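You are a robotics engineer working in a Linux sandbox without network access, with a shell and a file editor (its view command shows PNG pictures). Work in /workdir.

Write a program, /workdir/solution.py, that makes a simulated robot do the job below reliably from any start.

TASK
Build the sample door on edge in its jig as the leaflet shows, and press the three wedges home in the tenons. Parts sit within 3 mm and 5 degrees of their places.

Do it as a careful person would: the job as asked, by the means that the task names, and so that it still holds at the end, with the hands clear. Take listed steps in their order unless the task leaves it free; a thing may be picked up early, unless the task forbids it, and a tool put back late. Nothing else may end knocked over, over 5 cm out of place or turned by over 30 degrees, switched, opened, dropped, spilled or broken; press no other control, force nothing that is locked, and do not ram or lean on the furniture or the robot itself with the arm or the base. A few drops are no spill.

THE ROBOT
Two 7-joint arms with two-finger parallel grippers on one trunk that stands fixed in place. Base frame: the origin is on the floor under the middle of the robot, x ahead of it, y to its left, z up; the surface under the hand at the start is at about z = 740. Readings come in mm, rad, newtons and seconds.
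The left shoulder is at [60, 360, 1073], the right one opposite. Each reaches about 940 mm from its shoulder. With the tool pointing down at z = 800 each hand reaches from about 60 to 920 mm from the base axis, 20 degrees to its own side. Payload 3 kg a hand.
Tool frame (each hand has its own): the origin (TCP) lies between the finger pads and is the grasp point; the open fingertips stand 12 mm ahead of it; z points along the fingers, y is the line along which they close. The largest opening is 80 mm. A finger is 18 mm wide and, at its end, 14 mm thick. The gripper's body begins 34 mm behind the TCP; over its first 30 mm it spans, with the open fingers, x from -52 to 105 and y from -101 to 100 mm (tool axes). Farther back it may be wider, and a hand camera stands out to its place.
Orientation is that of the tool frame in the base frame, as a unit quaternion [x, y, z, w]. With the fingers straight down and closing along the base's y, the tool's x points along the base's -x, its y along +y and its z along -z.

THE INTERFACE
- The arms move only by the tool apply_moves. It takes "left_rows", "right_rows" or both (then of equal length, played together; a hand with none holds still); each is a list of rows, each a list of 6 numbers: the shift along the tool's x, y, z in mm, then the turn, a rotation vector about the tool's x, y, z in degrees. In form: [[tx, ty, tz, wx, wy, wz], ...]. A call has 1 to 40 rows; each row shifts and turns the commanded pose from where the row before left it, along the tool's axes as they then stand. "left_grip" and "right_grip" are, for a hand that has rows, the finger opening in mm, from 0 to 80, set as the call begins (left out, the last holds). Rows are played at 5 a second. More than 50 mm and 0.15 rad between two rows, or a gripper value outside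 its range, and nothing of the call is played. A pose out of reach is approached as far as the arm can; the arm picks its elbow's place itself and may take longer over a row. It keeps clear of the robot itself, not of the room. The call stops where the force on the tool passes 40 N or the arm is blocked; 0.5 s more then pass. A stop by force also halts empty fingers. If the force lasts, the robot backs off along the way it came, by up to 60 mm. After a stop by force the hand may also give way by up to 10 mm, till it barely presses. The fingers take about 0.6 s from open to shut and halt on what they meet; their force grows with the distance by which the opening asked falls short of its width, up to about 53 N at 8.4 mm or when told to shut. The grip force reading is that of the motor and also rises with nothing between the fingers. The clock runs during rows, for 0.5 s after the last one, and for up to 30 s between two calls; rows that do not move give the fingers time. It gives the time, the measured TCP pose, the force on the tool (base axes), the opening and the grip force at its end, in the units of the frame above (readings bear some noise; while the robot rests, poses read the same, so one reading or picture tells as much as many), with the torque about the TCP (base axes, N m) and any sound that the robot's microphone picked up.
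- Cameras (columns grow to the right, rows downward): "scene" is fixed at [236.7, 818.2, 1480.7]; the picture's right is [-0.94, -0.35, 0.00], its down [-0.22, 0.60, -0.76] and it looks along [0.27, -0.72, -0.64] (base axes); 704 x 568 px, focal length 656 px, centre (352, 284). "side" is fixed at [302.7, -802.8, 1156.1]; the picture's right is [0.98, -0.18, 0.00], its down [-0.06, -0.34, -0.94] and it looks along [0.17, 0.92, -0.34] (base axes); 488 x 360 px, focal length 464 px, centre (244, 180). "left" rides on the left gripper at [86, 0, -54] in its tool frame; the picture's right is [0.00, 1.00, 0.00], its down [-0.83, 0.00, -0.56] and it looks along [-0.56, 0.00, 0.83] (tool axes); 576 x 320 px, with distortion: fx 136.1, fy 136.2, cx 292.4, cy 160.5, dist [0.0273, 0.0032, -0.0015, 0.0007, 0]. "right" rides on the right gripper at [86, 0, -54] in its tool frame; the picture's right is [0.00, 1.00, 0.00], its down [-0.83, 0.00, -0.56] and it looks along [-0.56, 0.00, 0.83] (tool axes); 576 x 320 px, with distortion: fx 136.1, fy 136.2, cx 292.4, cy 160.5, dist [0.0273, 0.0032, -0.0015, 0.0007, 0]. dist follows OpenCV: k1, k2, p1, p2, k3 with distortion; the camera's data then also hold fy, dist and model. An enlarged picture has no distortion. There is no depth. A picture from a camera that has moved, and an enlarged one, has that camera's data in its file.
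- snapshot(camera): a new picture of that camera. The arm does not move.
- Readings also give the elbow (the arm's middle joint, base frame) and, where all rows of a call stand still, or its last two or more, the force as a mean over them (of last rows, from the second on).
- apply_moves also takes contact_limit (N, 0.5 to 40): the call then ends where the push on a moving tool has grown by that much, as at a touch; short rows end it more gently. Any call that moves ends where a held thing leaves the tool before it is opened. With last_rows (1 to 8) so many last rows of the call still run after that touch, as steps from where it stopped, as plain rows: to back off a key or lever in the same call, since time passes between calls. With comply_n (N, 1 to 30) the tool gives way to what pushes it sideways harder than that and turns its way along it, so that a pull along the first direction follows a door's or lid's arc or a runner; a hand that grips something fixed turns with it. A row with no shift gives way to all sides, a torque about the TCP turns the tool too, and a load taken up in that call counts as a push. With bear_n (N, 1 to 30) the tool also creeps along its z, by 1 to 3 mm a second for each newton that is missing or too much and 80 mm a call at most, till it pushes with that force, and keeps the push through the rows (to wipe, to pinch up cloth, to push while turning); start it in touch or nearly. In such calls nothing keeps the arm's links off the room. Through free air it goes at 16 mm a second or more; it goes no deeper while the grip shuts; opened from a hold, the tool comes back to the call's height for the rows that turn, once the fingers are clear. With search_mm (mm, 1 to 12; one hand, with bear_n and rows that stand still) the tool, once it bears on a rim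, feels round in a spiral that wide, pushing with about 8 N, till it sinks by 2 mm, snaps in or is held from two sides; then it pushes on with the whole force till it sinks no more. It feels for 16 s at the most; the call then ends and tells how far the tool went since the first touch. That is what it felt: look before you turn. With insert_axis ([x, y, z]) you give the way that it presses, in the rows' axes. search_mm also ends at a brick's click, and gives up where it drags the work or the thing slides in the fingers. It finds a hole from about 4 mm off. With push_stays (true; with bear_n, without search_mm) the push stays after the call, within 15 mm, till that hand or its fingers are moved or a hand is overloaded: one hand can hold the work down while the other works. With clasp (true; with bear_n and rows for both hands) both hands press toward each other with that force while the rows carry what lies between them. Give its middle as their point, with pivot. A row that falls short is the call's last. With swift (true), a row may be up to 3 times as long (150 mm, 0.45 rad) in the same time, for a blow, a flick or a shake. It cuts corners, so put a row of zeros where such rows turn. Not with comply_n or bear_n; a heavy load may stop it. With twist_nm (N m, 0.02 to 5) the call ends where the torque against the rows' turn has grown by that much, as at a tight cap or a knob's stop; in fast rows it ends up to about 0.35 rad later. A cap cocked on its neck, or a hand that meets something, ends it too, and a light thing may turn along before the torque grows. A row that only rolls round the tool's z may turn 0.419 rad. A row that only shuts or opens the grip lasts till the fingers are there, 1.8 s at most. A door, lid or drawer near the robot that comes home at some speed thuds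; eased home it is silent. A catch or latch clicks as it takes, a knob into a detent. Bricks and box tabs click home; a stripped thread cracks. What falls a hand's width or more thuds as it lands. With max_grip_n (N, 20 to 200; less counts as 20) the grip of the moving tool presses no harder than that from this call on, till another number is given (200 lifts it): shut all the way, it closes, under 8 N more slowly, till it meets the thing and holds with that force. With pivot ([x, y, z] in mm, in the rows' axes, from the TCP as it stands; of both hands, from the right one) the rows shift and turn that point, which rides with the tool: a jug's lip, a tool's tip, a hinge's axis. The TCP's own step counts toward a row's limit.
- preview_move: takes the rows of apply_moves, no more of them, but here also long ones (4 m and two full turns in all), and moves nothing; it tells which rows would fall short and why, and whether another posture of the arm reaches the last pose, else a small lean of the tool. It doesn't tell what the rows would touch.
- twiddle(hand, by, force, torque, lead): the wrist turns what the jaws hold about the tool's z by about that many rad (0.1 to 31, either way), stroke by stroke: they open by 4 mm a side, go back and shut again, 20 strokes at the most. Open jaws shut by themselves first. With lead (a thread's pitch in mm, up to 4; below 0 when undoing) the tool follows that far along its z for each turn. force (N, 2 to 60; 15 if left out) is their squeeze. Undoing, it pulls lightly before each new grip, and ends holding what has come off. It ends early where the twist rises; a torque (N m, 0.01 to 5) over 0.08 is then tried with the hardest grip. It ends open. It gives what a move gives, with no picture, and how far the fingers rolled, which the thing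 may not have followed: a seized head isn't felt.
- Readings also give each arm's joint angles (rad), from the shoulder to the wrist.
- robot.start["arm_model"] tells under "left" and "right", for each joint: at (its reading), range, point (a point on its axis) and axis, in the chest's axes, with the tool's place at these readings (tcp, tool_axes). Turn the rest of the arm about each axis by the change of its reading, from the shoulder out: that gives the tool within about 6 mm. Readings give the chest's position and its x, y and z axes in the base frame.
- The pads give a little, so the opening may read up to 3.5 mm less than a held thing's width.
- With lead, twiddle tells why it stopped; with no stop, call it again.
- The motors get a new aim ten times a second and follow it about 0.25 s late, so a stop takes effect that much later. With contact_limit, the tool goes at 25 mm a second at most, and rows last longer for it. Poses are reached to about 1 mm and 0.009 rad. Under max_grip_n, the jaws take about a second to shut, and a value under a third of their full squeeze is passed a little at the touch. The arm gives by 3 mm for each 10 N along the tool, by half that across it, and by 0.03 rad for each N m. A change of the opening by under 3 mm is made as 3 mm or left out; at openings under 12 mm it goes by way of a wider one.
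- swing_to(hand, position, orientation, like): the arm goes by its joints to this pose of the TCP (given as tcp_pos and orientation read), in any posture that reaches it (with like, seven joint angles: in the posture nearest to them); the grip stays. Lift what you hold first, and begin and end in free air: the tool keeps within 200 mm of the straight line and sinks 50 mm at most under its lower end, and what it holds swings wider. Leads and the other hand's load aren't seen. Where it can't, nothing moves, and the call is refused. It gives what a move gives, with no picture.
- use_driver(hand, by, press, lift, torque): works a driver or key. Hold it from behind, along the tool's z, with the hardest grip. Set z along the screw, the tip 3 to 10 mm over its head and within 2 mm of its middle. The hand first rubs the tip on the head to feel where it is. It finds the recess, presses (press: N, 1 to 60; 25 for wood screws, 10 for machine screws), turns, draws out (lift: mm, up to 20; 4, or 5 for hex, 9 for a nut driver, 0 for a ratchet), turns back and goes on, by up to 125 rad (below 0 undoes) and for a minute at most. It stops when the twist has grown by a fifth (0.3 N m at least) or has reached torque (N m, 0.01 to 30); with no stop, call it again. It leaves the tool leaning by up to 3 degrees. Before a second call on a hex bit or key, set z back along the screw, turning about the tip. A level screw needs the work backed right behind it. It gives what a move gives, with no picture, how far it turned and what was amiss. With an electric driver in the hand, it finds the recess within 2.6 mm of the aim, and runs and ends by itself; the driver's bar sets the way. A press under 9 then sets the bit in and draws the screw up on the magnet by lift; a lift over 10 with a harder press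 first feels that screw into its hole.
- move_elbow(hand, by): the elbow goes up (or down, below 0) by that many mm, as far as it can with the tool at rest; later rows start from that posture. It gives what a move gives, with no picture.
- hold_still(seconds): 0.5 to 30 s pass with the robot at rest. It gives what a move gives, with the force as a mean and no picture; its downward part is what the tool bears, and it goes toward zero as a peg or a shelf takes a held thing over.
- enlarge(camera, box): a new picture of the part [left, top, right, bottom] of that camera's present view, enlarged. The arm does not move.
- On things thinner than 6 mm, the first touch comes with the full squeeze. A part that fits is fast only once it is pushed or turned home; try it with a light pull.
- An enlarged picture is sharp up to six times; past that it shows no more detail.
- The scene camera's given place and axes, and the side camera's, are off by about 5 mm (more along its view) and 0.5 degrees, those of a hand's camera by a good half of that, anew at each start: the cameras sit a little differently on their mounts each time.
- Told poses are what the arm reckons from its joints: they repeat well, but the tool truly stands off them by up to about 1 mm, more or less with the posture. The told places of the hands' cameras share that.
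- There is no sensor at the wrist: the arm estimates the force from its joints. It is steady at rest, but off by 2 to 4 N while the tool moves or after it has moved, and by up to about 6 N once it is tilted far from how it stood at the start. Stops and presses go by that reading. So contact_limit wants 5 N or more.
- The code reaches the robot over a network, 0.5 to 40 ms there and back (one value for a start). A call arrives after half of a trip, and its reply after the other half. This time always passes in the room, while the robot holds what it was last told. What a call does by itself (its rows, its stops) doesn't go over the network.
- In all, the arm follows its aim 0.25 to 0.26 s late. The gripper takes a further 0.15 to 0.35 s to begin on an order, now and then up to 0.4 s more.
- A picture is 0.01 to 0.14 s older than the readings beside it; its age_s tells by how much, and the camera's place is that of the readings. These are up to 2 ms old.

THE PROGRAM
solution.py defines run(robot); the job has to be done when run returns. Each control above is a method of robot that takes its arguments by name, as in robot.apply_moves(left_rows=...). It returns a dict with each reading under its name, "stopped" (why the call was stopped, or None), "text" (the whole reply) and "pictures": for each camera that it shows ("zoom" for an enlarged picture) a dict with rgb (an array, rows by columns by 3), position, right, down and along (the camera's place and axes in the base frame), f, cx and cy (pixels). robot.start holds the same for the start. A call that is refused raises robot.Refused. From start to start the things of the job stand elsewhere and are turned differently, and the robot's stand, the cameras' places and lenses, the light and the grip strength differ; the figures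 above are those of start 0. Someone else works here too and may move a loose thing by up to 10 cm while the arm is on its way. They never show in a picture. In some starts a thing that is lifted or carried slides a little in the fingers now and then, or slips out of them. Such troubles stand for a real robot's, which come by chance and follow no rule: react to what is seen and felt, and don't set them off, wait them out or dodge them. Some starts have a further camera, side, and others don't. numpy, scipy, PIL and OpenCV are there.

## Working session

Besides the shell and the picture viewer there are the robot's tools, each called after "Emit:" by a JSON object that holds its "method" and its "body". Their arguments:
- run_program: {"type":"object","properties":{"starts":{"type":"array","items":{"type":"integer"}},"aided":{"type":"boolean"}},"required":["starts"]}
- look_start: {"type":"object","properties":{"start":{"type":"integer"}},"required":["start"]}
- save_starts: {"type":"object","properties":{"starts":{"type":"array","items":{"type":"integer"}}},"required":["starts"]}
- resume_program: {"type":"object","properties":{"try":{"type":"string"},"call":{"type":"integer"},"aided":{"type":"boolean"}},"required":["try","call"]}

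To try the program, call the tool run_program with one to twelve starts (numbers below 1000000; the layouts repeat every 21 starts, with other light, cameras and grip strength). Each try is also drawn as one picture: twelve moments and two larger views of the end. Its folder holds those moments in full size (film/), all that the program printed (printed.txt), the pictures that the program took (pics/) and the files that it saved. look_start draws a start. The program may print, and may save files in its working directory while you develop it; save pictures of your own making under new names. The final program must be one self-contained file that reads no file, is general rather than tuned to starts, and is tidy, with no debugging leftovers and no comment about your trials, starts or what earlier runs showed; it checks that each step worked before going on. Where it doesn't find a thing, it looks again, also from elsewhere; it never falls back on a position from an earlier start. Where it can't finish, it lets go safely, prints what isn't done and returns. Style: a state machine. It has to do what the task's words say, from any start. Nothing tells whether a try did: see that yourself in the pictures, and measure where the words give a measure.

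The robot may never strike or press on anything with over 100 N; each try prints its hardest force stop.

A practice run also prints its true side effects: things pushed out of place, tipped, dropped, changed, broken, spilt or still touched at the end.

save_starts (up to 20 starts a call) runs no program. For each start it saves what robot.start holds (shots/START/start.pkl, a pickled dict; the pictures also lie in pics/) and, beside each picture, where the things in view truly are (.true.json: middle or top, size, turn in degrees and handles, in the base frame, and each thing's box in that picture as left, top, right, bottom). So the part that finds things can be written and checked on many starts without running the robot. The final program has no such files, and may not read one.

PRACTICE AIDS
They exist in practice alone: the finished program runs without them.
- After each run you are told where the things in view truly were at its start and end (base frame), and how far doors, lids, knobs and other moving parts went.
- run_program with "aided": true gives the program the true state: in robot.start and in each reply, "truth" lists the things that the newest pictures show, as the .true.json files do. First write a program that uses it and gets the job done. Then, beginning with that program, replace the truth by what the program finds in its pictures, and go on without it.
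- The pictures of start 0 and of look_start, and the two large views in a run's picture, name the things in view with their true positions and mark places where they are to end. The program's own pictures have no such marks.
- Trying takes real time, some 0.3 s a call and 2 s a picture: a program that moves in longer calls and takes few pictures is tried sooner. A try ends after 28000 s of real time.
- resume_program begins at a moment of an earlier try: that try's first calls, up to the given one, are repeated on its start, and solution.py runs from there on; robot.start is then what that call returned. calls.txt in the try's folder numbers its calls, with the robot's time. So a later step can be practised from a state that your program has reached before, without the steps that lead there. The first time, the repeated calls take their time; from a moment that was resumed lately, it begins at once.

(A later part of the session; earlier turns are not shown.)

```bash
cd /workdir && cat src/40_arm* src/50_finding*
```

```text
# ---------------------------------------------------------------- arms

DOWN = frame(np.diag([-1.0, 1.0, -1.0]))
READY = np.array([0.0, 0.0, 0.0, 2.1, 0.0, 1.0, 0.0])


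class Trouble(Exception):
    """A step did not go as planned."""


class Lost(Trouble):
    """A thing is not where it was thought to be."""


def rotation_errors(wanted, actual):
    return Rotation.from_matrix(wanted @ actual.transpose(0, 2, 1)).as_rotvec()


class Arm:
    """One arm: its kinematics, its latest readings and what it holds."""

    def __init__(self, name, start):
        self.name, self.side = name, 1 if name == "left" else -1
        model = start["arm_model"][name]
        chest = frame(np.transpose(start["chest axes"]), start["chest position"])
        self.zero, (self.low, self.high) = np.array(model["at"]), np.transpose(model["range"])
        self.pivots, self.axes = moved(chest, model["point"]), unit(model["axis"]) @ chest[:3, :3].T
        self.tool_zero = chest @ frame(Rotation.from_matrix(np.transpose(model["tool_axes"])).as_matrix(),
                                       model["tcp"])
        self.read(start)
        picture = start["pictures"][name]
        axes = Rotation.from_matrix(np.column_stack([picture["right"], picture["down"], picture["along"]]))
        self.mount = inverse(frame(self.tool_zero[:3, :3], self.tool[:3, 3])) @ frame(
            axes.as_matrix(), picture["position"])
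        self.camera = Camera(name, picture)
        self.rest = shift(300, 450 * self.side, BENCH_HEIGHT + 390) @ DOWN
        self.rest_joints = self.postures(self.rest)[0]
        self.held, self.grip = None, None       # the held thing and its pose in the tool frame

    def read(self, reply):
        self.tool = frame(Rotation.from_quat(reply[self.name + "_orientation"]).as_matrix(),
                          reply[self.name + "_tcp_pos"])
        self.joints = np.array(reply[self.name + "_joint angles"])
        self.opening = reply[self.name + "_gripper_width"]
        self.force = np.array(reply[self.name + "_ft_force"])

    def forward(self, joints):
        """For rows of joint angles: tool poses, and each joint's pivot and axis."""
        joints = np.atleast_2d(joints)
        axes, place = np.eye(3)[None], np.zeros((1, 3))
        pivots, directions = np.empty((2, len(joints), 7, 3))
        for i, (pivot, axis) in enumerate(zip(self.pivots, self.axes)):
            pivots[:, i], directions[:, i] = axes @ pivot + place, axes @ axis
            angle, cross = (joints[:, i] - self.zero[i])[:, None, None], np.cross(np.eye(3), axis)
            axes = axes @ (np.eye(3) + np.sin(angle) * cross + (1 - np.cos(angle)) * (cross @ cross))
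            place = pivots[:, i] - axes @ pivot
        tools = np.tile(np.eye(4), (len(joints), 1, 1))
        tools[:, :3, :3], tools[:, :3, 3] = axes @ self.tool_zero[:3, :3], axes @ self.tool_zero[:3, 3] + place
        return tools, pivots, directions

    def solve(self, tools, joints, rounds=25):
        """Joint angles for the tool poses, from the given ones on, and which poses were reached."""
        tools = np.reshape(tools, (-1, 4, 4))
        joints = np.array(np.broadcast_to(joints, (len(tools), 7)))
        for count in range(rounds + 1):
            now, pivots, axes = self.forward(joints)
            error = np.hstack([(tools[:, :3, 3] - now[:, :3, 3]) / 300,
                               rotation_errors(tools[:, :3, :3], now[:, :3, :3])])
            size = np.linalg.norm(error, axis=1, keepdims=True)
            if count == rounds:
                return joints, size[:, 0] < 0.004
            rates = np.concatenate([np.cross(axes, now[:, None, :3, 3] - pivots) / 300, axes], axis=2)
            ease = (READY - joints) * (0.15, 0, 0.15, 0, 0.05, 0, 0) * (count < rounds - 4)
            rest = error * np.minimum(1, 0.6 / np.maximum(size, 1e-9)) - (ease[:, None] @ rates)[:, 0]
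            square = rates.transpose(0, 2, 1) @ rates + 0.004 * np.eye(6)
            joints = np.clip(joints + ease + (rates @ np.linalg.solve(square, rest[..., None]))[..., 0],
                             self.low, self.high)

    def postures(self, tools):
        """An easy posture for each tool pose and its strain, which is infinite out of reach."""
        tools = np.reshape(tools, (-1, 4, 4))
        seeds = np.tile(READY, (len(tools), 1))
        wrist = tools[:, :3, 3] - 200 * tools[:, :3, 2] - self.pivots[0]
        seeds[:, 0] = np.arctan2(wrist[:, 1], wrist[:, 0]) * np.sign(self.axes[0, 2])
        now, _, axes = self.forward(seeds)
        spin = Rotation.from_matrix(tools[:, :3, :3] @ now[:, :3, :3].transpose(0, 2, 1)).as_quat()
        roll = 2 * np.arctan2((spin[:, :3] * axes[:, 6]).sum(1), spin[:, 3])
        middle = (self.low[6] + self.high[6]) / 2
        seeds[:, 6] = np.clip((roll - middle + np.pi) % (2 * np.pi) - np.pi + middle, self.low[6], self.high[6])
        joints, reached = self.solve(tools, seeds)
        return joints, np.where(reached, self.strain(joints), np.inf)

    def reach_costs(self, tools, costs, obstacles):
        """The costs with the strain of each pose added; infinite out of reach or where a link is blocked."""
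        costs, free = np.array(costs, float), np.flatnonzero(np.isfinite(costs))
        if len(free):
            joints, strain = self.postures(tools[free])
            costs[free] += np.where(least_gaps(self.link_boxes(joints)[:, 1:], obstacles) > 5, strain, np.inf)
        return costs

    def strain(self, joints):
        """Grows as joints near their ends or the elbow nears the stretch."""
        room = np.minimum(joints - self.low, self.high - joints)
        room[:, 3] = np.minimum(room[:, 3], joints[:, 3] - 0.55)
        cost = (np.maximum(0.5 - room, 0) ** 2).sum(1) * 12 + 0.15 * joints[:, 4] ** 2
        return np.where(room.min(1) > 0.1, cost, np.inf)

    def link_boxes(self, joints):
        """For rows of joint angles, boxes round the upper arm, the forearm and the wrist."""
        shoulder, elbow, wrist = self.forward(joints)[1][:, [0, 3, 4]].transpose(1, 0, 2)
        along = unit(wrist - elbow)
        return np.stack([rod_box(shoulder, elbow, 70), rod_box(elbow - 60 * along, wrist - 150 * along, 70),
                         rod_box(wrist - 150 * along, wrist + 55 * along, 72)], 1)

    def boxes(self, tool=None, joints=None):
        """Boxes round the whole arm, as it stands or in the given posture."""
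        tool, joints = (self.tool, self.joints) if tool is None else (tool, joints)
        return np.vstack([moved_boxes(tool, hand_boxes(self.opening)), self.link_boxes(joints)[0], self.base_box()])

    def base_box(self):
        return rod_box(self.pivots[0] - 340 * Z, self.pivots[0] + 70 * Z, 95)

    def gaps(self, tools, obstacles, opening=None, load=None, joints=None):
        """For each tool pose, the least gap from the obstacles to the hand, its load and (with joints) the links."""
        tools = np.reshape(tools, (-1, 4, 4))
        sets = [moved_boxes(tools, hand_boxes(self.opening if opening is None else opening))]
        if load is not None:
            sets.append(moved_boxes(tools, load))
        if joints is not None:
            sets.append(self.link_boxes(joints)[:, 1:])
        return least_gaps(np.concatenate(sets, 1), obstacles)

    def load(self):
        return None if self.held is None else self.held.boxes(self.grip)

    def route(self, goal, obstacles):
        """Tool poses that lead to the goal posture clear of the obstacles, or None."""
        ends = np.array([self.joints, goal])
        tools = self.forward(ends)[0]
        needed = min(15.0, 0.85 * self.gaps(tools, obstacles, None, self.load(), ends).min())
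        needed = min(needed, needed / 0.7)
        top = tools[:, 2, 3].max()
        vias = [[]]
        for height in (0, 50, 110, 180):
            for back in (0, 80, 160):
                lifted = [shift(-back, 0, top + height - tool[2, 3]) @ tool for tool in tools]
                joints, reached = self.solve(lifted, ends)
                vias += [[joints[i] for i in pick] for pick in ((0,), (1,), (0, 1)) if reached[list(pick)].all()]
        chance = np.random.default_rng(0)
        vias += [list(ends + chance.normal(0, spread, (2, 7))) for spread in np.linspace(0.15, 0.5, 80)]
        for via in vias:
            stops = np.clip([self.joints, *via, goal], self.low, self.high)
            joints = np.vstack([np.linspace(a, b, 2 + int(self.travel(a, b) / 12))[1:]
                                for a, b in zip(stops, stops[1:])])
            path = self.forward(joints)[0]
            if all(self.gaps(path[k::3], obstacles, None, self.load(), joints[k::3]).min() >= needed
                   for k in range(min(3, len(path)))):
                return path
        return None

    def travel(self, a, b):
        """Roughly how far the hand's corners move between two postures."""
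        tools = self.forward(np.linspace(a, b, 5))[0]
        return sum(max(d, 3.5 * angle) for d, angle in map(apart, tools, tools[1:]))


# ---------------------------------------------------------------- finding things

def plane_pixels(view, origin, step):
    """The homography from a level grid, columns along x and rows along y, to the picture."""
    back = inverse(view.pose)
    local = np.column_stack([back[:3, 0] * step, back[:3, 1] * step, moved(back, origin)])
    return np.array([[view.f, 0, view.centre[0]], [0, view.f, view.centre[1]], [0, 0, 1]]) @ local


def on_plane(view, image, origin, step, size, free):
    """A one-channel image as it falls on a level grid; 0 outside the picture and beyond its free depths."""
    warp = plane_pixels(view, origin, step)
    depth = np.add.outer(np.arange(size[1], dtype=np.float32) * np.float32(warp[2, 1]) + np.float32(warp[2, 2]),
                         np.arange(size[0], dtype=np.float32) * np.float32(warp[2, 0]))
    image, free = (cv2.warpPerspective(each, warp, size, flags=cv2.INTER_NEAREST | cv2.WARP_INVERSE_MAP)
                   for each in (image, free))
    return image * ((depth > 25) & (depth < free))


def depths(view, boxes, coarse=4):
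    """For each pixel, the depth at which the boxes begin."""
    size = view.size // coarse
    pixels = (np.stack(np.meshgrid(*map(np.arange, size)), -1).reshape(-1, 2) + 0.5) * coarse - 0.5
    rays = view.rays(pixels)
    depth = np.minimum(rays_into_boxes(view.pose[:3, 3], rays, boxes), 1e4) * (rays @ view.pose[:3, 2])
    depth = cv2.erode(depth.reshape(size[::-1]).astype(np.float32), np.ones((3, 3)))
    return cv2.resize(depth, tuple(view.size), interpolation=cv2.INTER_NEAREST)


def colour_share(views, colour, origin, step, size):
    """For each cell of a level grid, the share of the views that show the colour."""
    has, seen = np.zeros((2, size[1], size[0]), np.float32)
    for view in views:
        state = on_plane(view, view.mask(colour) + 1, origin, step, size, depths(view, view.blockers))
        has += state == 3
        seen += state > 0
    return has / np.maximum(seen, 1)


def find_bench(views):
    """The bench's frame, from the pattern of grey fixtures on its green top, and how well it matches."""
    origin, step, size, half = np.array([-300.0, -1200.0, BENCH_HEIGHT + 18]), 5.0, (360, 480), 115
    grey = colour_share(views, "grey", origin, step, size) - colour_share(views, "green", origin, step, size)
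    best = (-np.inf, None)
    for yaw in np.arange(-40, 41, 2):
        pattern = np.zeros((2 * half + 1,) * 2, np.float32)
        patches = [(block(-200, 120, -430, 460, 0, 0), -1)] + [
            (moved(pose, SHAPES[name].corners), 2) for name, pose in FIXTURES.items()]
        for corners, value in patches:
            cells = np.rint(moved(turn(Z, yaw), corners)[:, :2] / step + half).astype(np.int32)
            cv2.fillConvexPoly(pattern, cv2.convexHull(cells), value)
        match = cv2.filter2D(grey, -1, pattern / np.abs(pattern).sum(), borderType=cv2.BORDER_CONSTANT)
        _, score, _, (i, j) = cv2.minMaxLoc(match)
        if score > best[0]:
            best = score, shift(origin[0] + i * step, origin[1] + j * step, BENCH_HEIGHT) @ turn(Z, yaw)
    return best[1], best[0]


def posed_points(poses, points):
    return points.astype(np.float32) @ poses[:, :3, :3].transpose(0, 2, 1) + poses[:, None, :3, 3]


def climb(score, poses, spread, keep, rounds=24):
    """Improve poses by random twists of a shrinking spread, dropping the worst.  Returns the best first."""
    chance, poses = np.random.default_rng(0), np.array(poses, np.float32)
    values = score(poses)
    for count, scale in zip(np.geomspace(min(len(poses), 12 * keep), keep, rounds), np.geomspace(1, 0.12, rounds)):
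        order = np.argsort(-values)[:int(count)]
        poses, values = poses[order], values[order]
        twists = chance.normal(0, scale * spread, (len(poses) * 8, 6)) * (chance.random((len(poses) * 8, 6)) < 0.5)
        steps = np.tile(np.eye(4, dtype=np.float32), (len(twists), 1, 1))
        steps[:, :3, :3], steps[:, :3, 3] = Rotation.from_rotvec(twists[:, 3:]).as_matrix(), twists[:, :3]
        trials = poses[:, None] @ steps.reshape(-1, 8, 4, 4)
        tried = score(trials.reshape(-1, 4, 4)).reshape(-1, 8)
        better = tried.max(1) > values
        poses[better], values[better] = trials[better, tried.argmax(1)[better]], tried.max(1)[better]
    order = np.argsort(-values)
    return poses[order].astype(float), values[order]


def find_leaflet(views, bench):
    """The leaflet's pose, from its white sheet against the green top, and how well it matches."""
    across = np.linspace(-200, 200, 11)
    groups = [([(0.57 * z, y, z) for y in across for z in (5, 14)], "white"),
              ([(0.57 * z, y, z) for y in across for z in (40, 80, 140)], "white"),
              ([(x, y, 0) for y in across for x in (-5, -20)], "green")]
    for side, (y, colour) in itertools.product((-1, 1), ((203, "white"), (217, "green"))):
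        groups.append(([(0.57 * z, side * y, z) for z in (0, 8, 16, 25, 40, 60)], colour))

    def score(poses):
        total = 0
        for points, colour in groups:
            points = posed_points(poses, np.array(points))
            votes = {"white": 0.5, "green": 0.5}
            for view in views:
                pixels, depth = view.project(points)
                for name in votes:
                    votes[name] += (view.holds(pixels, depth) & (view.coloured(name, pixels) == 1)).sum(1)
            total += np.log(0.1 + votes[colour] / sum(votes.values())) / len(groups)
        return np.exp(total) - 0.1

    seeds = [bench @ shift(x, y) @ turn(Z, yaw) for x, y, yaw
             in itertools.product(range(60, 260, 15), range(-200, 201, 20), range(-18, 19, 6))]
    poses, values = climb(score, seeds, np.array([8, 15, 0, 0, 0, 0.05]), 4, 12)
    return poses[0], values[0]


class Hull:
    """The room over the bench that looks like one colour from all sides and that no known thing explains."""

    STEP, HEIGHT = 3.5, 180.0

    def __init__(self, views, colour, area, known):
        self.views, self.low = views, area.min(0)
        size = np.ceil(np.r_[(area.max(0) - self.low)[:2], self.HEIGHT] / self.STEP).astype(int)
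        self.low[2] += self.STEP / 2
        self.against, has = np.zeros((2, *size[::-1]), np.uint8)
        boxes = [thing.boxes() for thing in known]
        for view in views:
            free, state = depths(view, np.vstack([view.blockers, *boxes])), view.mask(colour) + 1
            for k in range(size[2]):
                plane = self.low + k * self.STEP * Z, self.STEP, tuple(size[:2])
                seen = on_plane(view, state, *plane, free)
                has[k] += seen == 3
                self.against[k] += seen == 1
        self.cells = np.nonzero((has >= 2) & (self.against <= (has >= 4)))
        self.points = self.low + np.column_stack(self.cells[::-1]) * self.STEP
        self.votes = np.zeros((len(views), len(self.points)), bool)
        for view, votes in zip(views, self.votes):
            pixels, depth = view.project(self.points)
            votes[:] = view.holds(pixels, depth) & (view.coloured(colour, pixels) == 1)
        self.solid = np.zeros(self.against.shape, bool)
        self.fresh, self.field = None, None
        self.explain([thing for thing in known if thing.shape.colour == colour], known)

    def explain(self, things, solids):
        """Give the pixels that show these things no more say, and keep the search out of the solids."""
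        for view, votes in zip(self.views, self.votes):
            if things and votes.any():
                boxes, eye = grown(np.vstack([thing.boxes() for thing in things]), 1.5), view.pose[:3, 3]
                votes[votes] = np.isinf(rays_into_boxes(eye, unit(self.points[votes] - eye), boxes))
        for box in (box for thing in solids for box in thing.boxes()):
            axes = box[6:].reshape(3, 3)
            reach = np.abs(axes) @ box[3:6]
            low, high = (np.clip((box[:3] + side * reach - self.low) / self.STEP + 0.5, 0, self.solid.shape[::-1])
                         .astype(int) for side in (-1, 1))
            window = tuple(slice(a, b) for a, b in zip(low[::-1], high[::-1]))
            places = self.low + np.moveaxis(np.mgrid[window][::-1], 0, -1) * self.STEP
            self.solid[window] |= (np.abs((places - box[:3]) @ axes) < box[3:6] - 1).all(-1)
        self.fresh = np.minimum(self.votes.sum(0), 4) / 4 * ~self.solid[self.cells]
        field = np.zeros(self.solid.shape, np.float32)
        field[self.cells] = self.fresh
        field -= np.where(self.solid, 1, 0.4 * np.minimum(self.against, 2))
        self.field = np.pad(ndimage.gaussian_filter(field, 0.6), 1, constant_values=-0.8)

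    def values(self, poses, points):
        cells = (posed_points(poses, points) - self.low.astype(np.float32)) / self.STEP + 1.5
        i, j, k = np.moveaxis(np.clip(cells.astype(int), 0, np.array(self.field.shape[::-1]) - 1), -1, 0)
        return self.field[k, j, i]

    def guesses(self, shape, count):
        """Up to so many different poses in which the shape fills the hull well."""
        chance, size = np.random.default_rng(0), shape.high - shape.low
        weights = self.fresh ** 2
        if weights.sum() < 5:
            return []
        a, b = self.points[chance.choice(len(weights), (2, 300000), p=weights / weights.sum())]
        length = np.linalg.norm(b - a, axis=1)
        pairs = np.flatnonzero((length > 0.4 * size.max()) & (length < size.max())
                               & (np.abs(b - a)[:, 2] < 0.9 * length))[:6000]
        if not len(pairs):
            return []
        along = unit(b - a)[pairs]
        side = unit(np.cross(Z, along))
        side = np.where(chance.random((len(pairs), 1)) < 0.5, side, np.cross(along, side))
        seeds = np.tile(np.eye(4), (len(pairs), 1, 1))
        seeds[:, :3, :3] = np.roll(np.stack([along, side, np.cross(along, side)], -1), size.argmax(), -1)
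        seeds[:, :3, 3] = (a + b)[pairs] / 2
        spread = np.r_[size / 25 + 2, np.where(size == size.max(), 0.3, 14 / size.max())]
        inner, shell = shape.lattice(-2.5), shape.lattice(7.0)
        shell = shell[shape.outside(shell) > 6]
        poses, values = climb(lambda trials: self.values(trials, inner).mean(1)
                              - 0.7 * np.maximum(self.values(trials, shell), 0).mean(1), seeds, spread, 40)
        found = []
        for pose, value in zip(poses, values):
            if value > max(0.05, 0.5 * values[0]) and all(apart(pose, other)[0] > 15 for other in found):
                found.append(pose)
        return found[:count]


def showing(views, thing):
    """The views that hold a good part of the thing."""
    points = moved(thing.pose, thing.shape.points[::4])
    return [view for view in views if view.holds(*view.project(points)).mean() > 0.15]


def place_exactly(views, thing, others, reaches=(5.0, 1.5), spread=FREE):
    """Fit one thing.  Returns the support of each of its visible edge points."""
    return supports(fit(showing(views, thing), [thing], {thing: (thing.pose, spread)}, others, reaches)[0], thing)


def coloured_share(views, thing, others):
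    """How much of the thing's visible surface has its colour, and from how many points that is told."""
    points, votes = moved(thing.pose, thing.shape.lattice(-2.5)), []
    for view in views:
        pixels, depth = view.project(points)
        inside, eye = view.holds(pixels, depth, 2), view.pose[:3, 3]
        if inside.any():
            rays = unit(points[inside] - eye)
            way = thing.cast(eye, rays)
            hit = np.isfinite(way)
            if hit.any():
                clear = view.unhidden(eye + rays[hit] * way[hit, None], others)
                votes += list(view.coloured(thing.shape.colour, pixels[inside][hit][clear]))
    return np.mean(votes) if votes else 0.0, len(votes)


def quality(support):
    return support.sum() / (len(support) + 15)


def look_for(views, thing, poses, others, spread=NEARLY):
    """Fit the thing's outline from each of the poses on.

    Returns how well edges and colour bear out the best fit, and its pose.
    """
    def attempt(pose):
        seen = Thing(thing.name, thing.shape.outline, pose)
        value = quality(place_exactly(views, seen, others, (6.0, 3.0, 1.2), spread))
        value *= coloured_share(views, Thing(thing.name, thing.shape, seen.pose), others)[0]
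        return value - apart(seen.pose, poses[0])[0] / 350, seen.pose

    return max(map(attempt, poses), key=first)


def evidence(support):
    """Edges that are there speak for a guess, missing ones against it."""
    return (support - 0.35).sum()


def variants(names, pose):
    """The things of these kinds, each way round, whose bodies have the same outline in that pose."""
    middle = shift(*SHAPES[names[0]].boxes[0, :3])
    return [Thing(name, SHAPES[name], pose @ middle @ flip @ inverse(middle))
            for name in names for flip in SHAPES[name].flips]


def pick_out(hull, names, known):
    """The best thing of one of these like-sized kinds in the hull, and how well it is borne out."""
    shape = SHAPES[names[0]]
    long = (shape.high - shape.low).argmax()
    best = (None, 0.0)
    for guess in hull.guesses(shape, 5):
        others = [thing for thing in known if box_gaps(thing.boxes(), moved_boxes(guess, shape.boxes)).min() < 60]
        level = np.degrees(np.arctan2(guess[2, long - 1], guess[2, long - 2]))
        trials = [Thing(names[0], shape, guess @ turn(np.eye(3)[long], level + roll)) for roll in range(0, 180, 30)]
        rough = max(trials, key=lambda thing: quality(place_exactly(hull.views, thing, others, (7.0, 4.0, 2.0))))
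        fits = [(thing, place_exactly(hull.views, thing, others, (3.0, 1.5))) for thing in variants(names, rough.pose)]
        thing, support = max(fits, key=lambda pair: evidence(pair[1]) * (1 + 0.08 * pair[0].pose[2, 2]))
        value = quality(support) * np.clip(0.6 + hull.values(thing.pose[None], shape.lattice(-2.5)).mean(), 0, 1)
        if value > best[1]:
            best = thing, value
        if value > 0.66:
            break
    return best


def in_fingers(views, thing, tool, others):
    """The pose of a held thing that may have slid, and how well it is borne out.

    Edges that run across the picture are few but tell most about a slide, so they count once more.
    """
    grip = inverse(tool) @ thing.pose

    def attempt(x, z, angle, spread):
        seen = Thing(thing.name, thing.shape.outline, tool @ shift(x, 0, z) @ turn(Y, angle) @ grip)
        spread = np.abs(np.kron(np.eye(2), grip[:3, :3].T)) @ spread
        tracks = fit(views, [seen], {seen: (seen.pose, spread)}, others, (4.0, 2.0, 1.0))[0]
        across = np.concatenate([np.abs(track.normal[:, 1]) > 0.7 for track in tracks] + [np.zeros(0, bool)])
        support = supports(tracks, seen)
        value = 0.7 * support.sum() / (len(support) + 3) + 0.3 * support[across].sum() / (across.sum() + 3)
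        return value - sum(apart(tool, seen.pose @ inverse(grip))) / 350, seen.pose

    best = attempt(0, 0, 0, FIRM)
    for enough, step, turns in ((1.0, 5, range(-10, 11, 5)), (0.5, 9, range(-32, 33, 8))):
        if best[0] < enough:
            slides = itertools.product(range(-2 * step, 3 * step, step), range(-step, 3 * step, step), turns)
            value, pose = max((attempt(*slide, SLID) for slide in slides), key=first)
            best = max(best, (value - 0.015, pose), key=first)
    return best


def levelled(pose):
    """The pose with its most upright axis set exactly upright, if it nearly is."""
    axis = pose[:3, np.abs(pose[2, :3]).argmax()]
    swing = np.cross(axis * np.sign(axis[2]), Z)
    return frame(rotation(swing) @ pose[:3, :3], pose[:3, 3]) if np.linalg.norm(swing) < 0.2 else pose


def groove_darkness(views, rail, side):
    """How much darker than its lips the middle of one narrow side of a rail looks, as a log ratio."""
    seen = Thing("lock rail", SHAPES["lock rail"], rail.pose)
    value = quality(place_exactly(views, seen, (), (6.0, 3.0, 1.2), np.array([3, 3, 3, 0.02, 0.02, 0.02])))
    ratios = []
    for view, z in itertools.product(views, range(-62, 45, 3)):
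        points = moved(seen.pose, [(18 * side, y, z) for y in (-8, 8, -3.3, 0, 3.3)])
        pixels, depth = view.project(points)
        if view.holds(pixels, depth, 2).all() and view.unhidden(points, ()).all():
            light = np.log([cv2.getRectSubPix(view.rgb, (3, 3), tuple(pixel)).mean() + 3 for pixel in pixels])
            ratios.append(light[:2].min() - np.sort(light[2:])[:2].mean())
    note(f"groove side {side} q {value:.2f} n {len(ratios)} dark {np.percentile(ratios, (20, 50, 80)) if ratios else 0}", views=views, things=[seen])
    if value < 0.3 or len(ratios) < 6:
        raise Trouble("the rail's side cannot be made out")
    return np.median(ratios)


def in_slots(views, poses, names, known):
    """The things of these kinds that stand in the slots of a rack."""
    trials, found = [Thing(names[0], SHAPES[names[0]], pose) for pose in poses], []
    top = trials[0].shape.lattice(-2.5)
    for trial in trials:
        points, votes = moved(trial.pose, top[top[:, 2] > 0]), {name: [] for name in names}
        for view in views:
            pixels, depth = view.project(points)
            seen = view.holds(pixels, depth)
            if seen.any():
                seen &= view.unhidden(points, [other for other in trials + known if other is not trial])
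                for name in names:
                    votes[name] += list(view.coloured(SHAPES[name].colour, pixels[seen]))
        share, name = max((sum(votes[name]) / (len(votes[name]) + 2), name) for name in names)
        note(f"slot {name} {share:.2f}")
        if share > 0.45:
            found.append(Thing(name, SHAPES[name], trial.pose))
    for thing in found:
        place_exactly(views, thing, found + known, (3.0, 1.2), np.array([0.7, 0.7, 0.5, 0.02, 0.01, 0.01]))
    return found
```

```bash
cd /workdir && cat src/55_grasps* src/60_cell*
```

```text
# ---------------------------------------------------------------- grasps

# Where the fingers may pinch each family of parts: closing axis, width, places.
STILE_SITES = [(x, 0, 0) for x in (0, -20, 20, -45, 45, -70, 70, -95, 95, -115, 115, -148, 148)]
RAIL_SITES = [(0, 0, z) for z in (-57, -35, -10, 15, 38)]
TENON_SITES = [(0, 0, 64), (0, 0, -80)]     # no edge of a pad may lie along the fork's root, where it can catch
SITES = {"stile": [(Y, 22, STILE_SITES + [(x, 0, 9) for x, _, _ in STILE_SITES]), (Z, 36, STILE_SITES)],
         "rail": [(X, 36, RAIL_SITES), (Y, 22, RAIL_SITES), (Y, 9, TENON_SITES), (X, 22, TENON_SITES)],
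         "board": [(Y, 9, [(x, 0, z) for x in (0, -8, 8, -16, 16, -24, 24, -40, 40) for z in (-13, 13)]),
                   (Z, 43.4, [(x, 0, 0) for x in (0, -20, 20, -40, 40)])],
         "wedge": [(Y, 8.6, [(0, 0, z) for z in (13, 8, 0, -11)]), (X, 13.9, [(0, 0, 11)])]}
PAD = np.array([(x, 0, z) for x in np.linspace(-7.5, 7.5, 5) for z in np.linspace(-3.5, 10.5, 5)])
PAD_MIDDLE = 3.5


def along_z(poses, distance):
    return offset(poses, poses[..., :3, 2] * distance)


class Grasps:
    """Tool poses in a part's frame before and after the fingers shut, widths, and costs for weak holds.

    The two poses differ where the hand comes rolled, so that the fingers turn the part to lie flat on them.
    """

    def __init__(self, poses, holds, widths, costs):
        self.poses, self.holds, self.widths, self.costs = poses, holds, widths, costs

    def __getitem__(self, index):
        return Grasps(self.poses[index], self.holds[index], self.widths[index], self.costs[index])


def pad_shares(shape, poses, axis, width):
    """How much of the worse pad lies on the part."""
    points, closing = posed_points(poses, PAD), poses[:, None, :3, 1]
    shares = []
    for side in (1, -1):
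        way = (side * width / 2 - points @ axis) / (closing @ axis)
        inside = shape.outside((points + way[..., None] * closing).reshape(-1, 3)) < 0
        shares.append(inside.reshape(len(poses), -1).mean(1))
    return np.min(shares, axis=0)


@functools.cache
def grasps_of(name, rolls=(0,)):
    shape, sets = SHAPES[name], []
    for (axis, width, places), roll in itertools.product(SITES[family(name)], rolls):
        across = np.roll(axis, 1)
        turns = np.array([frame(np.column_stack([np.cross(side * axis, across), side * axis, across])) @ turn(Y, angle)
                          @ shift(z=-PAD_MIDDLE - back) for side in (1, -1) for angle in range(0, 360, 15)
                          for back in ((0, 3.5, 7) if roll == 0 else (0, 2, 4, 6, 8))])
        holds, poses = (np.vstack([shift(*place) @ turn(shape.length_axis, angle) @ turns for place in places])
                        for angle in (0, roll))
        share = pad_shares(shape, poses, axis, width - (2.0 if shape.colour == "wood" else 6.0))
        boxes = moved_boxes(holds, hand_boxes(width + 6))
        good = ((share > 0.23) & (least_gaps(boxes[:, :len(FINGERS)], shape.boxes) > 0.9)
                & (least_gaps(boxes[:, len(FINGERS):], shape.boxes) > 4))
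        lever = np.linalg.norm(holds[:, :3, 3], axis=1) * (0.016 if family(name) == "stile" else 0.006)
        costs = lever ** 2 + 2.5 * (1 - share) ** 2 + abs(roll) / 10
        sets.append((poses[good], holds[good], np.full(good.sum(), width + 0.3 * abs(roll)), costs[good]))
    return Grasps(*map(np.concatenate, zip(*sets)))


def way_in(tools):
    """Unit vectors along which the open hand comes to a grasp: along its fingers and from above."""
    closing = tools[..., :3, 1]
    return unit(unit(closing * closing[..., 2:] - Z) + tools[..., :3, 2])


def free_grasps(pose, grasps, obstacles):
    """For each grasp of a part that lies in that pose: its cost, infinite if blocked, and the opening to come with."""
    tools = pose @ grasps.poses
    costs, openings = np.full(len(tools), np.inf), np.zeros(len(tools))
    left = np.flatnonzero(tools[:, 2, 2] < -0.1)
    for play, need, cost in ((13, 4, 0), (7, 3, 0.5), (3.5, 1.5, 1.5), (1.2, 0.4, 4)):
        opening = np.minimum(grasps.widths[left] + 2 * play, 80)
        boxes = moved_boxes(tools[left], hand_boxes(opening))
        body = least_gaps(boxes[:, len(FINGERS):], obstacles, 15)
        fingers = least_gaps(boxes[:, :len(FINGERS)], obstacles, 5)
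        free = (body > 3) & (fingers > min(need, 1.5))
        for back in (15, 35, 60):
            before = offset(tools[left[free]], -back * way_in(tools[left[free]]))
            free[free] = least_gaps(moved_boxes(before, hand_boxes(opening[free])), obstacles, 5) > need
        costs[left[free]] = (cost + 0.1 * (15 - body) + 0.1 * (5 - fingers))[free]
        openings[left[free]] = opening[free]
        left = left[~free & (body > 3)]
    return costs + grasps.costs + 1.5 * (1 + tools[:, 2, 2]), openings

# ---------------------------------------------------------------- the robot in its workplace

STATIONS = ({"left": (((-230, 90, 330), (-30, 40)), ((80, 380, 310), (60, 200)), ((-200, 430, 330), (-20, 330))),
             "right": (((-20, -40, 350), (20, -20)), ((60, -300, 320), (20, -60)), ((-220, -330, 330), (-60, -200)))},
            {"left": (((90, 100, 340), (60, 0)), ((-60, 280, 330), (0, 300)), ((160, 450, 340), (150, 330))),
             "right": (((-250, -120, 330), (-80, 0)), ((110, -150, 350), (70, -60)), ((-40, -430, 330), (0, -300)))})


class Cell:
    """The robot, the things round it and the plain means to move and look among them."""

    def __init__(self, robot):
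        self.robot, self.sounds = robot, ""
        self.arms = [Arm(name, robot.start) for name in ("left", "right")]
        self.bench, self.things = None, []

    def other(self, arm):
        return self.arms[arm is self.arms[0]]

    def take(self, reply):
        self.sounds += str(reply.get("heard", ""))
        for arm in self.arms:
            arm.read(reply)
            if arm.held:
                arm.held.pose = arm.tool @ arm.grip
        return reply["stopped"]

    def room(self, skip=()):
        """Boxes round the furniture and round all things but the skipped and the held ones."""
        if self.bench is None:
            return np.array([as_box(block(0, 1500, -1500, 1500, 0, BENCH_HEIGHT + 60))])
        held = [arm.held for arm in self.arms]
        return np.vstack([moved_boxes(self.bench, SURROUNDINGS)]
                         + [thing.boxes() for thing in self.things if thing not in skip and thing not in held])

    def room_for(self, arm, skip=()):
        """What the arm has to keep clear of once the other one rests."""
        other = self.other(arm)
        resting = grown(other.boxes(raised(other.rest, -50), other.rest_joints), 20)
        return np.vstack([self.room(skip), resting, arm.base_box()])

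    def obstacles(self, arm, skip=()):
        other = self.other(arm)
        load = [other.held.boxes()] if other.held and other.held not in (*skip, arm.held) else []
        return np.vstack([self.room(skip), other.boxes(), arm.base_box(), *load])

    # -- moving

    @staticmethod
    def rows(poses):
        twists = [to_twist(inverse(a) @ b) for a, b in zip(poses, poses[1:])]
        return [[*map(float, twist[:3]), *map(float, np.degrees(twist[3:]))] for twist in twists]

    def follow(self, arm, poses, **options):
        """Take the tool through the poses.  Returns why it stopped, or None."""
        rows = self.rows([arm.tool, *poses])
        for k in range(0, len(rows), 40):
            stopped = self.take(self.robot.apply_moves(**{arm.name + "_rows": rows[k:k + 40]}, **options))
            for holder in self.arms:
                if holder.held and (holder.opening < 3 or holder is arm and "left the tool" in str(stopped)):
                    thing, holder.held = holder.held, None
                    raise Lost(f"the {thing.name} has left the fingers")
            if stopped:
                return stopped
        return None

    def straight(self, arm, tool, step=20.0, **options):
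        return self.follow(arm, between(arm.tool, tool, step, step / 4), **options)

    def set_grip(self, arm, opening, **options):
        return self.follow(arm, [arm.tool], **{arm.name + "_grip": float(opening)}, **options)

    def try_travel(self, arm, tool):
        """Go round all obstacles to a pose in free air.  False if the hand does not get there."""
        joints, strain = arm.postures(tool)
        if not np.isfinite(strain[0]):
            return False
        path, other = arm.route(joints[0], self.obstacles(arm)), self.other(arm)
        if path is None and not other.held and arm.route(joints[0], self.room_for(arm)) is not None:
            path = arm.route(joints[0], self.obstacles(arm)) if self.park(other) else None
        if path is None:
            note(f"no way for {arm.name}")
            return False
        poses = [arm.tool]
        for pose, following in zip(path, path[1:]):
            distance, angle = apart(poses[-1], following)
            if distance > (30 if arm.held else 42) or angle > 7.5 or len(poses) == 1:
                poses += between(poses[-1], pose, 45, 8)
        stopped = self.follow(arm, poses[1:] + between(poses[-1], tool, 15, 4))
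        if stopped:
            raise Trouble(f"the {arm.name} hand was stopped on its way: {stopped}")
        distance, angle = apart(arm.tool, tool)
        note(f"travel {arm.name} left {distance:.1f} {angle:.1f} joints {arm.joints} planned {joints[0]}", quiet=distance < 8 and angle < 3)
        if distance > 8 or angle > 3:
            return False
        sunk = -np.diff(arm.forward([joints[0], arm.joints])[1][:, 3, 2])[0]
        if sunk > 20:
            self.take(self.robot.move_elbow(hand=arm.name, by=float(sunk)))
            note(f"elbow {arm.name} up {sunk:.0f} joints {arm.joints} planned {joints[0]}", quiet=True)
        if distance > 1.5 or angle > 0.6:
            self.straight(arm, tool)
        return True

    def travel(self, arm, tool):
        if not self.try_travel(arm, tool):
            raise Trouble(f"the {arm.name} hand does not get to its next place")

    def park(self, arm):
        """Send an arm to its resting place.  False if it is there already."""
        if apart(arm.tool, arm.rest)[0] < 10:
            return False
        self.travel(arm, arm.rest)
        return True

    # -- looking

    def shoot(self, arm, points, fineness, most=4):
        """Enlarged pictures that cover the points at about that many mm a pixel."""
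        camera = arm.camera
        local = moved(inverse(arm.tool @ arm.mount @ camera.pose), points)
        pixels = camera.pixels(local)
        inside = (local[:, 2] > 25) & (pixels > 0).all(1) & (pixels < camera.size * (1, 0.9)).all(1)
        if not inside.any():
            return []
        pixels, depth = pixels[inside], np.median(local[inside, 2])
        low, high = pixels.min(0) - 4, pixels.max(0) + 4
        zoom = np.clip(depth / camera.lens[0, 0] / fineness, 1, 6)
        while True:
            counts = np.ceil((high - low) * zoom / camera.size - 0.02).astype(int)
            cells = np.unique(((pixels - low) / (high - low) * counts).astype(int), axis=0)
            if len(cells) <= most:
                break
            zoom *= 0.93
        half = camera.size / np.clip((camera.size * counts / (high - low)).min(), 1, 6) / 2
        blockers = np.vstack([moved_boxes(arm.tool, hand_boxes(arm.opening - 1.5)), self.other(arm).boxes()])
        blockers = np.delete(blockers, [11, 12], 0)     # the camera itself and its stalk
        station, views = Posed(), []
        for cell in cells:
            middle = np.clip(low + (cell + 0.5) * (high - low) / counts, half, camera.size - half)
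            box = np.rint([*(middle - half), *(middle + half)]).astype(int).tolist()
            picture = self.robot.enlarge(camera=arm.name, box=box)["pictures"]["zoom"]
            views.append(View(picture, arm.tool @ arm.mount, camera, station, blockers))
        return views

    def viewpoints(self, arm, target, eyes):
        """Tool poses with the camera at one of the eyes and the target well in its picture, and their costs."""
        turns = np.array([(turn(Z, yaw) @ turn(Y, pitch) @ turn(X, roll) @ DOWN)[:3, :3] for yaw, pitch, roll
                          in itertools.product(range(0, 360, 20), (-30, -15, 0, 15, 30), (-20, 0, 20))])
        tools, costs = [], []
        for eye, cost in eyes:
            sight = (target - eye) @ (turns @ arm.mount[:3, :3])
            across, down = (sight[:, :2] / np.maximum(sight[:, 2:], 1)).T
            for i in np.flatnonzero((np.abs(across) < 0.7) & (down > -0.7) & (down < 0.05)):
                tools.append(frame(turns[i], eye - turns[i] @ arm.mount[:3, 3]))
                costs.append(cost + across[i] ** 2 + 2 * (down[i] + 0.3) ** 2 + 2 * (1 + turns[i, 2, 2]))
        return np.array(tools).reshape(-1, 4, 4), np.array(costs)

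    def aim(self, arm, target, eyes, wanted=None):
        """Bring the camera to the best of the eyes, [(place, cost)], from which it sees the wanted points."""
        tools, costs = self.viewpoints(arm, target, eyes)
        if not len(tools):
            return False
        joints, strain = arm.postures(tools)
        costs = costs + strain + 0.25 * np.abs(joints - arm.joints).max(1)
        obstacles, hiding, ranked = self.obstacles(arm), self.other(arm).boxes(), []
        for i in np.argsort(costs)[:400]:
            if not np.isfinite(costs[i]) or len(ranked) > 2 and costs[i] > min(ranked)[0]:
                break
            if arm.gaps(tools[i], obstacles, None, arm.load(), joints[i])[0] > 22:
                hidden = 0.0
                if wanted is not None:
                    eye = (tools[i] @ arm.mount)[:3, 3]
                    boxes = np.vstack([hiding, moved_boxes(tools[i], hand_boxes(arm.opening)[:7])])
                    hidden = np.mean(rays_into_boxes(eye, unit(wanted - eye), boxes)
                                     < np.linalg.norm(wanted - eye, axis=1) - 3)
                ranked.append((costs[i] + 4 * hidden, i))
        return any(self.try_travel(arm, tools[i]) for _, i in sorted(ranked)[:3])

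    def thing(self, name):
        return next(thing for thing in self.things if thing.name == name)

    def all_but(self, thing):
        return [other for other in self.things if other is not thing]

    def area_points(self, area=WORK_AREA):
        low, high = area.min(0), area.max(0)
        return moved(self.bench, [(x, y, 15) for x in np.arange(low[0], high[0], 30)
                                  for y in np.arange(low[1], high[1], 30)])

    def first_look(self):
        """Find the bench, its fixtures and the leaflet from high above."""
        ground = np.array([(x, y, BENCH_HEIGHT) for x in range(250, 1151, 50) for y in range(-650, 651, 50)])
        for arm in self.arms:
            self.straight(arm, raised(arm.tool, max(0, BENCH_HEIGHT + 400 - arm.tool[2, 3])), 35)
        views = []
        for x, y in ((470, 230), (560, 380), (380, 330)):
            for arm in self.arms:
                self.travel(arm, shift(x, y * arm.side, BENCH_HEIGHT + 400) @ turn(Y, -15) @ DOWN)
            for arm in self.arms:
                new = self.shoot(arm, ground, 1.8, 4)
                arm.camera.balance([view.rgb for view in new])
                views += new
            bench, match = find_bench(views)
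            leaflet, leaflet_match = find_leaflet(views, bench)
            note(f"bench {match:.2f} {bench[:3, 3].round()} leaflet {leaflet_match:.2f} {leaflet[:3, 3].round()}")
            if match > 0.4 and leaflet_match > 0.7:
                self.bench = bench
                self.things = [Thing(name, SHAPES[name], bench @ pose) for name, pose in FIXTURES.items()]
                self.things.append(Thing("leaflet", SHAPES["leaflet"], leaflet))
                return views
        raise Trouble("the jig was not found")

    def survey(self, stations):
        """Pictures of the whole work area from each arm's stations, given as eye and target on the bench."""
        views, area = [], self.area_points()
        for arm in self.arms:
            self.park(self.other(arm))
            for eye, target in stations[arm.name]:
                eye, target = moved(self.bench, [eye, (*target, 0)])
                eyes = [(eye + (dx, 0, dz), (abs(dx) + dz) / 100) for dx in (0, -70, 70, -140) for dz in (0, 70)]
                if self.aim(arm, target, eyes):
                    near = np.linalg.norm((area - (eye + target) / 2)[:, :2], axis=1) < 430
                    views += self.shoot(arm, area[near], 1.0, 4)
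        return views

    def calibrate(self, views):
        """Fit the fixtures, the leaflet and the cameras' mounts to the views."""
        priors = {thing: (thing.pose, np.array([6, 6, 2, 0.002, 0.002, 0.02])) for thing in self.things}
        priors.update({arm.camera: (np.eye(4), MOUNT_ERROR) for arm in self.arms})
        fit(views, self.things, {**priors, **station_priors(views)}, (), (9.0, 4.0, 1.5))
        self.bench = self.thing("jig").pose @ inverse(FIXTURES["jig"])

    def close_look(self, arm, things, middle, radius, fineness=0.3, most=3):
        """Pictures of as much of the things as lies within the radius of the middle."""
        points = np.vstack([moved(thing.pose, thing.shape.points) for thing in things])
        return self.shoot(arm, points[np.linalg.norm(points - middle, axis=1) < radius], fineness, most)

    def arm_error(self, views, references):
        """Maps true poses to the poses that the arm tells where it took the views."""
        view = views[0]
        fit(views, references, {view.station: (np.eye(4), 2 * ARM_ERROR)}, self.things, (4.0, 2.0, 1.0))
        error = view.told @ view.camera.pose @ inverse(view.pose)
        view.station.pose = np.eye(4)
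        return error
```

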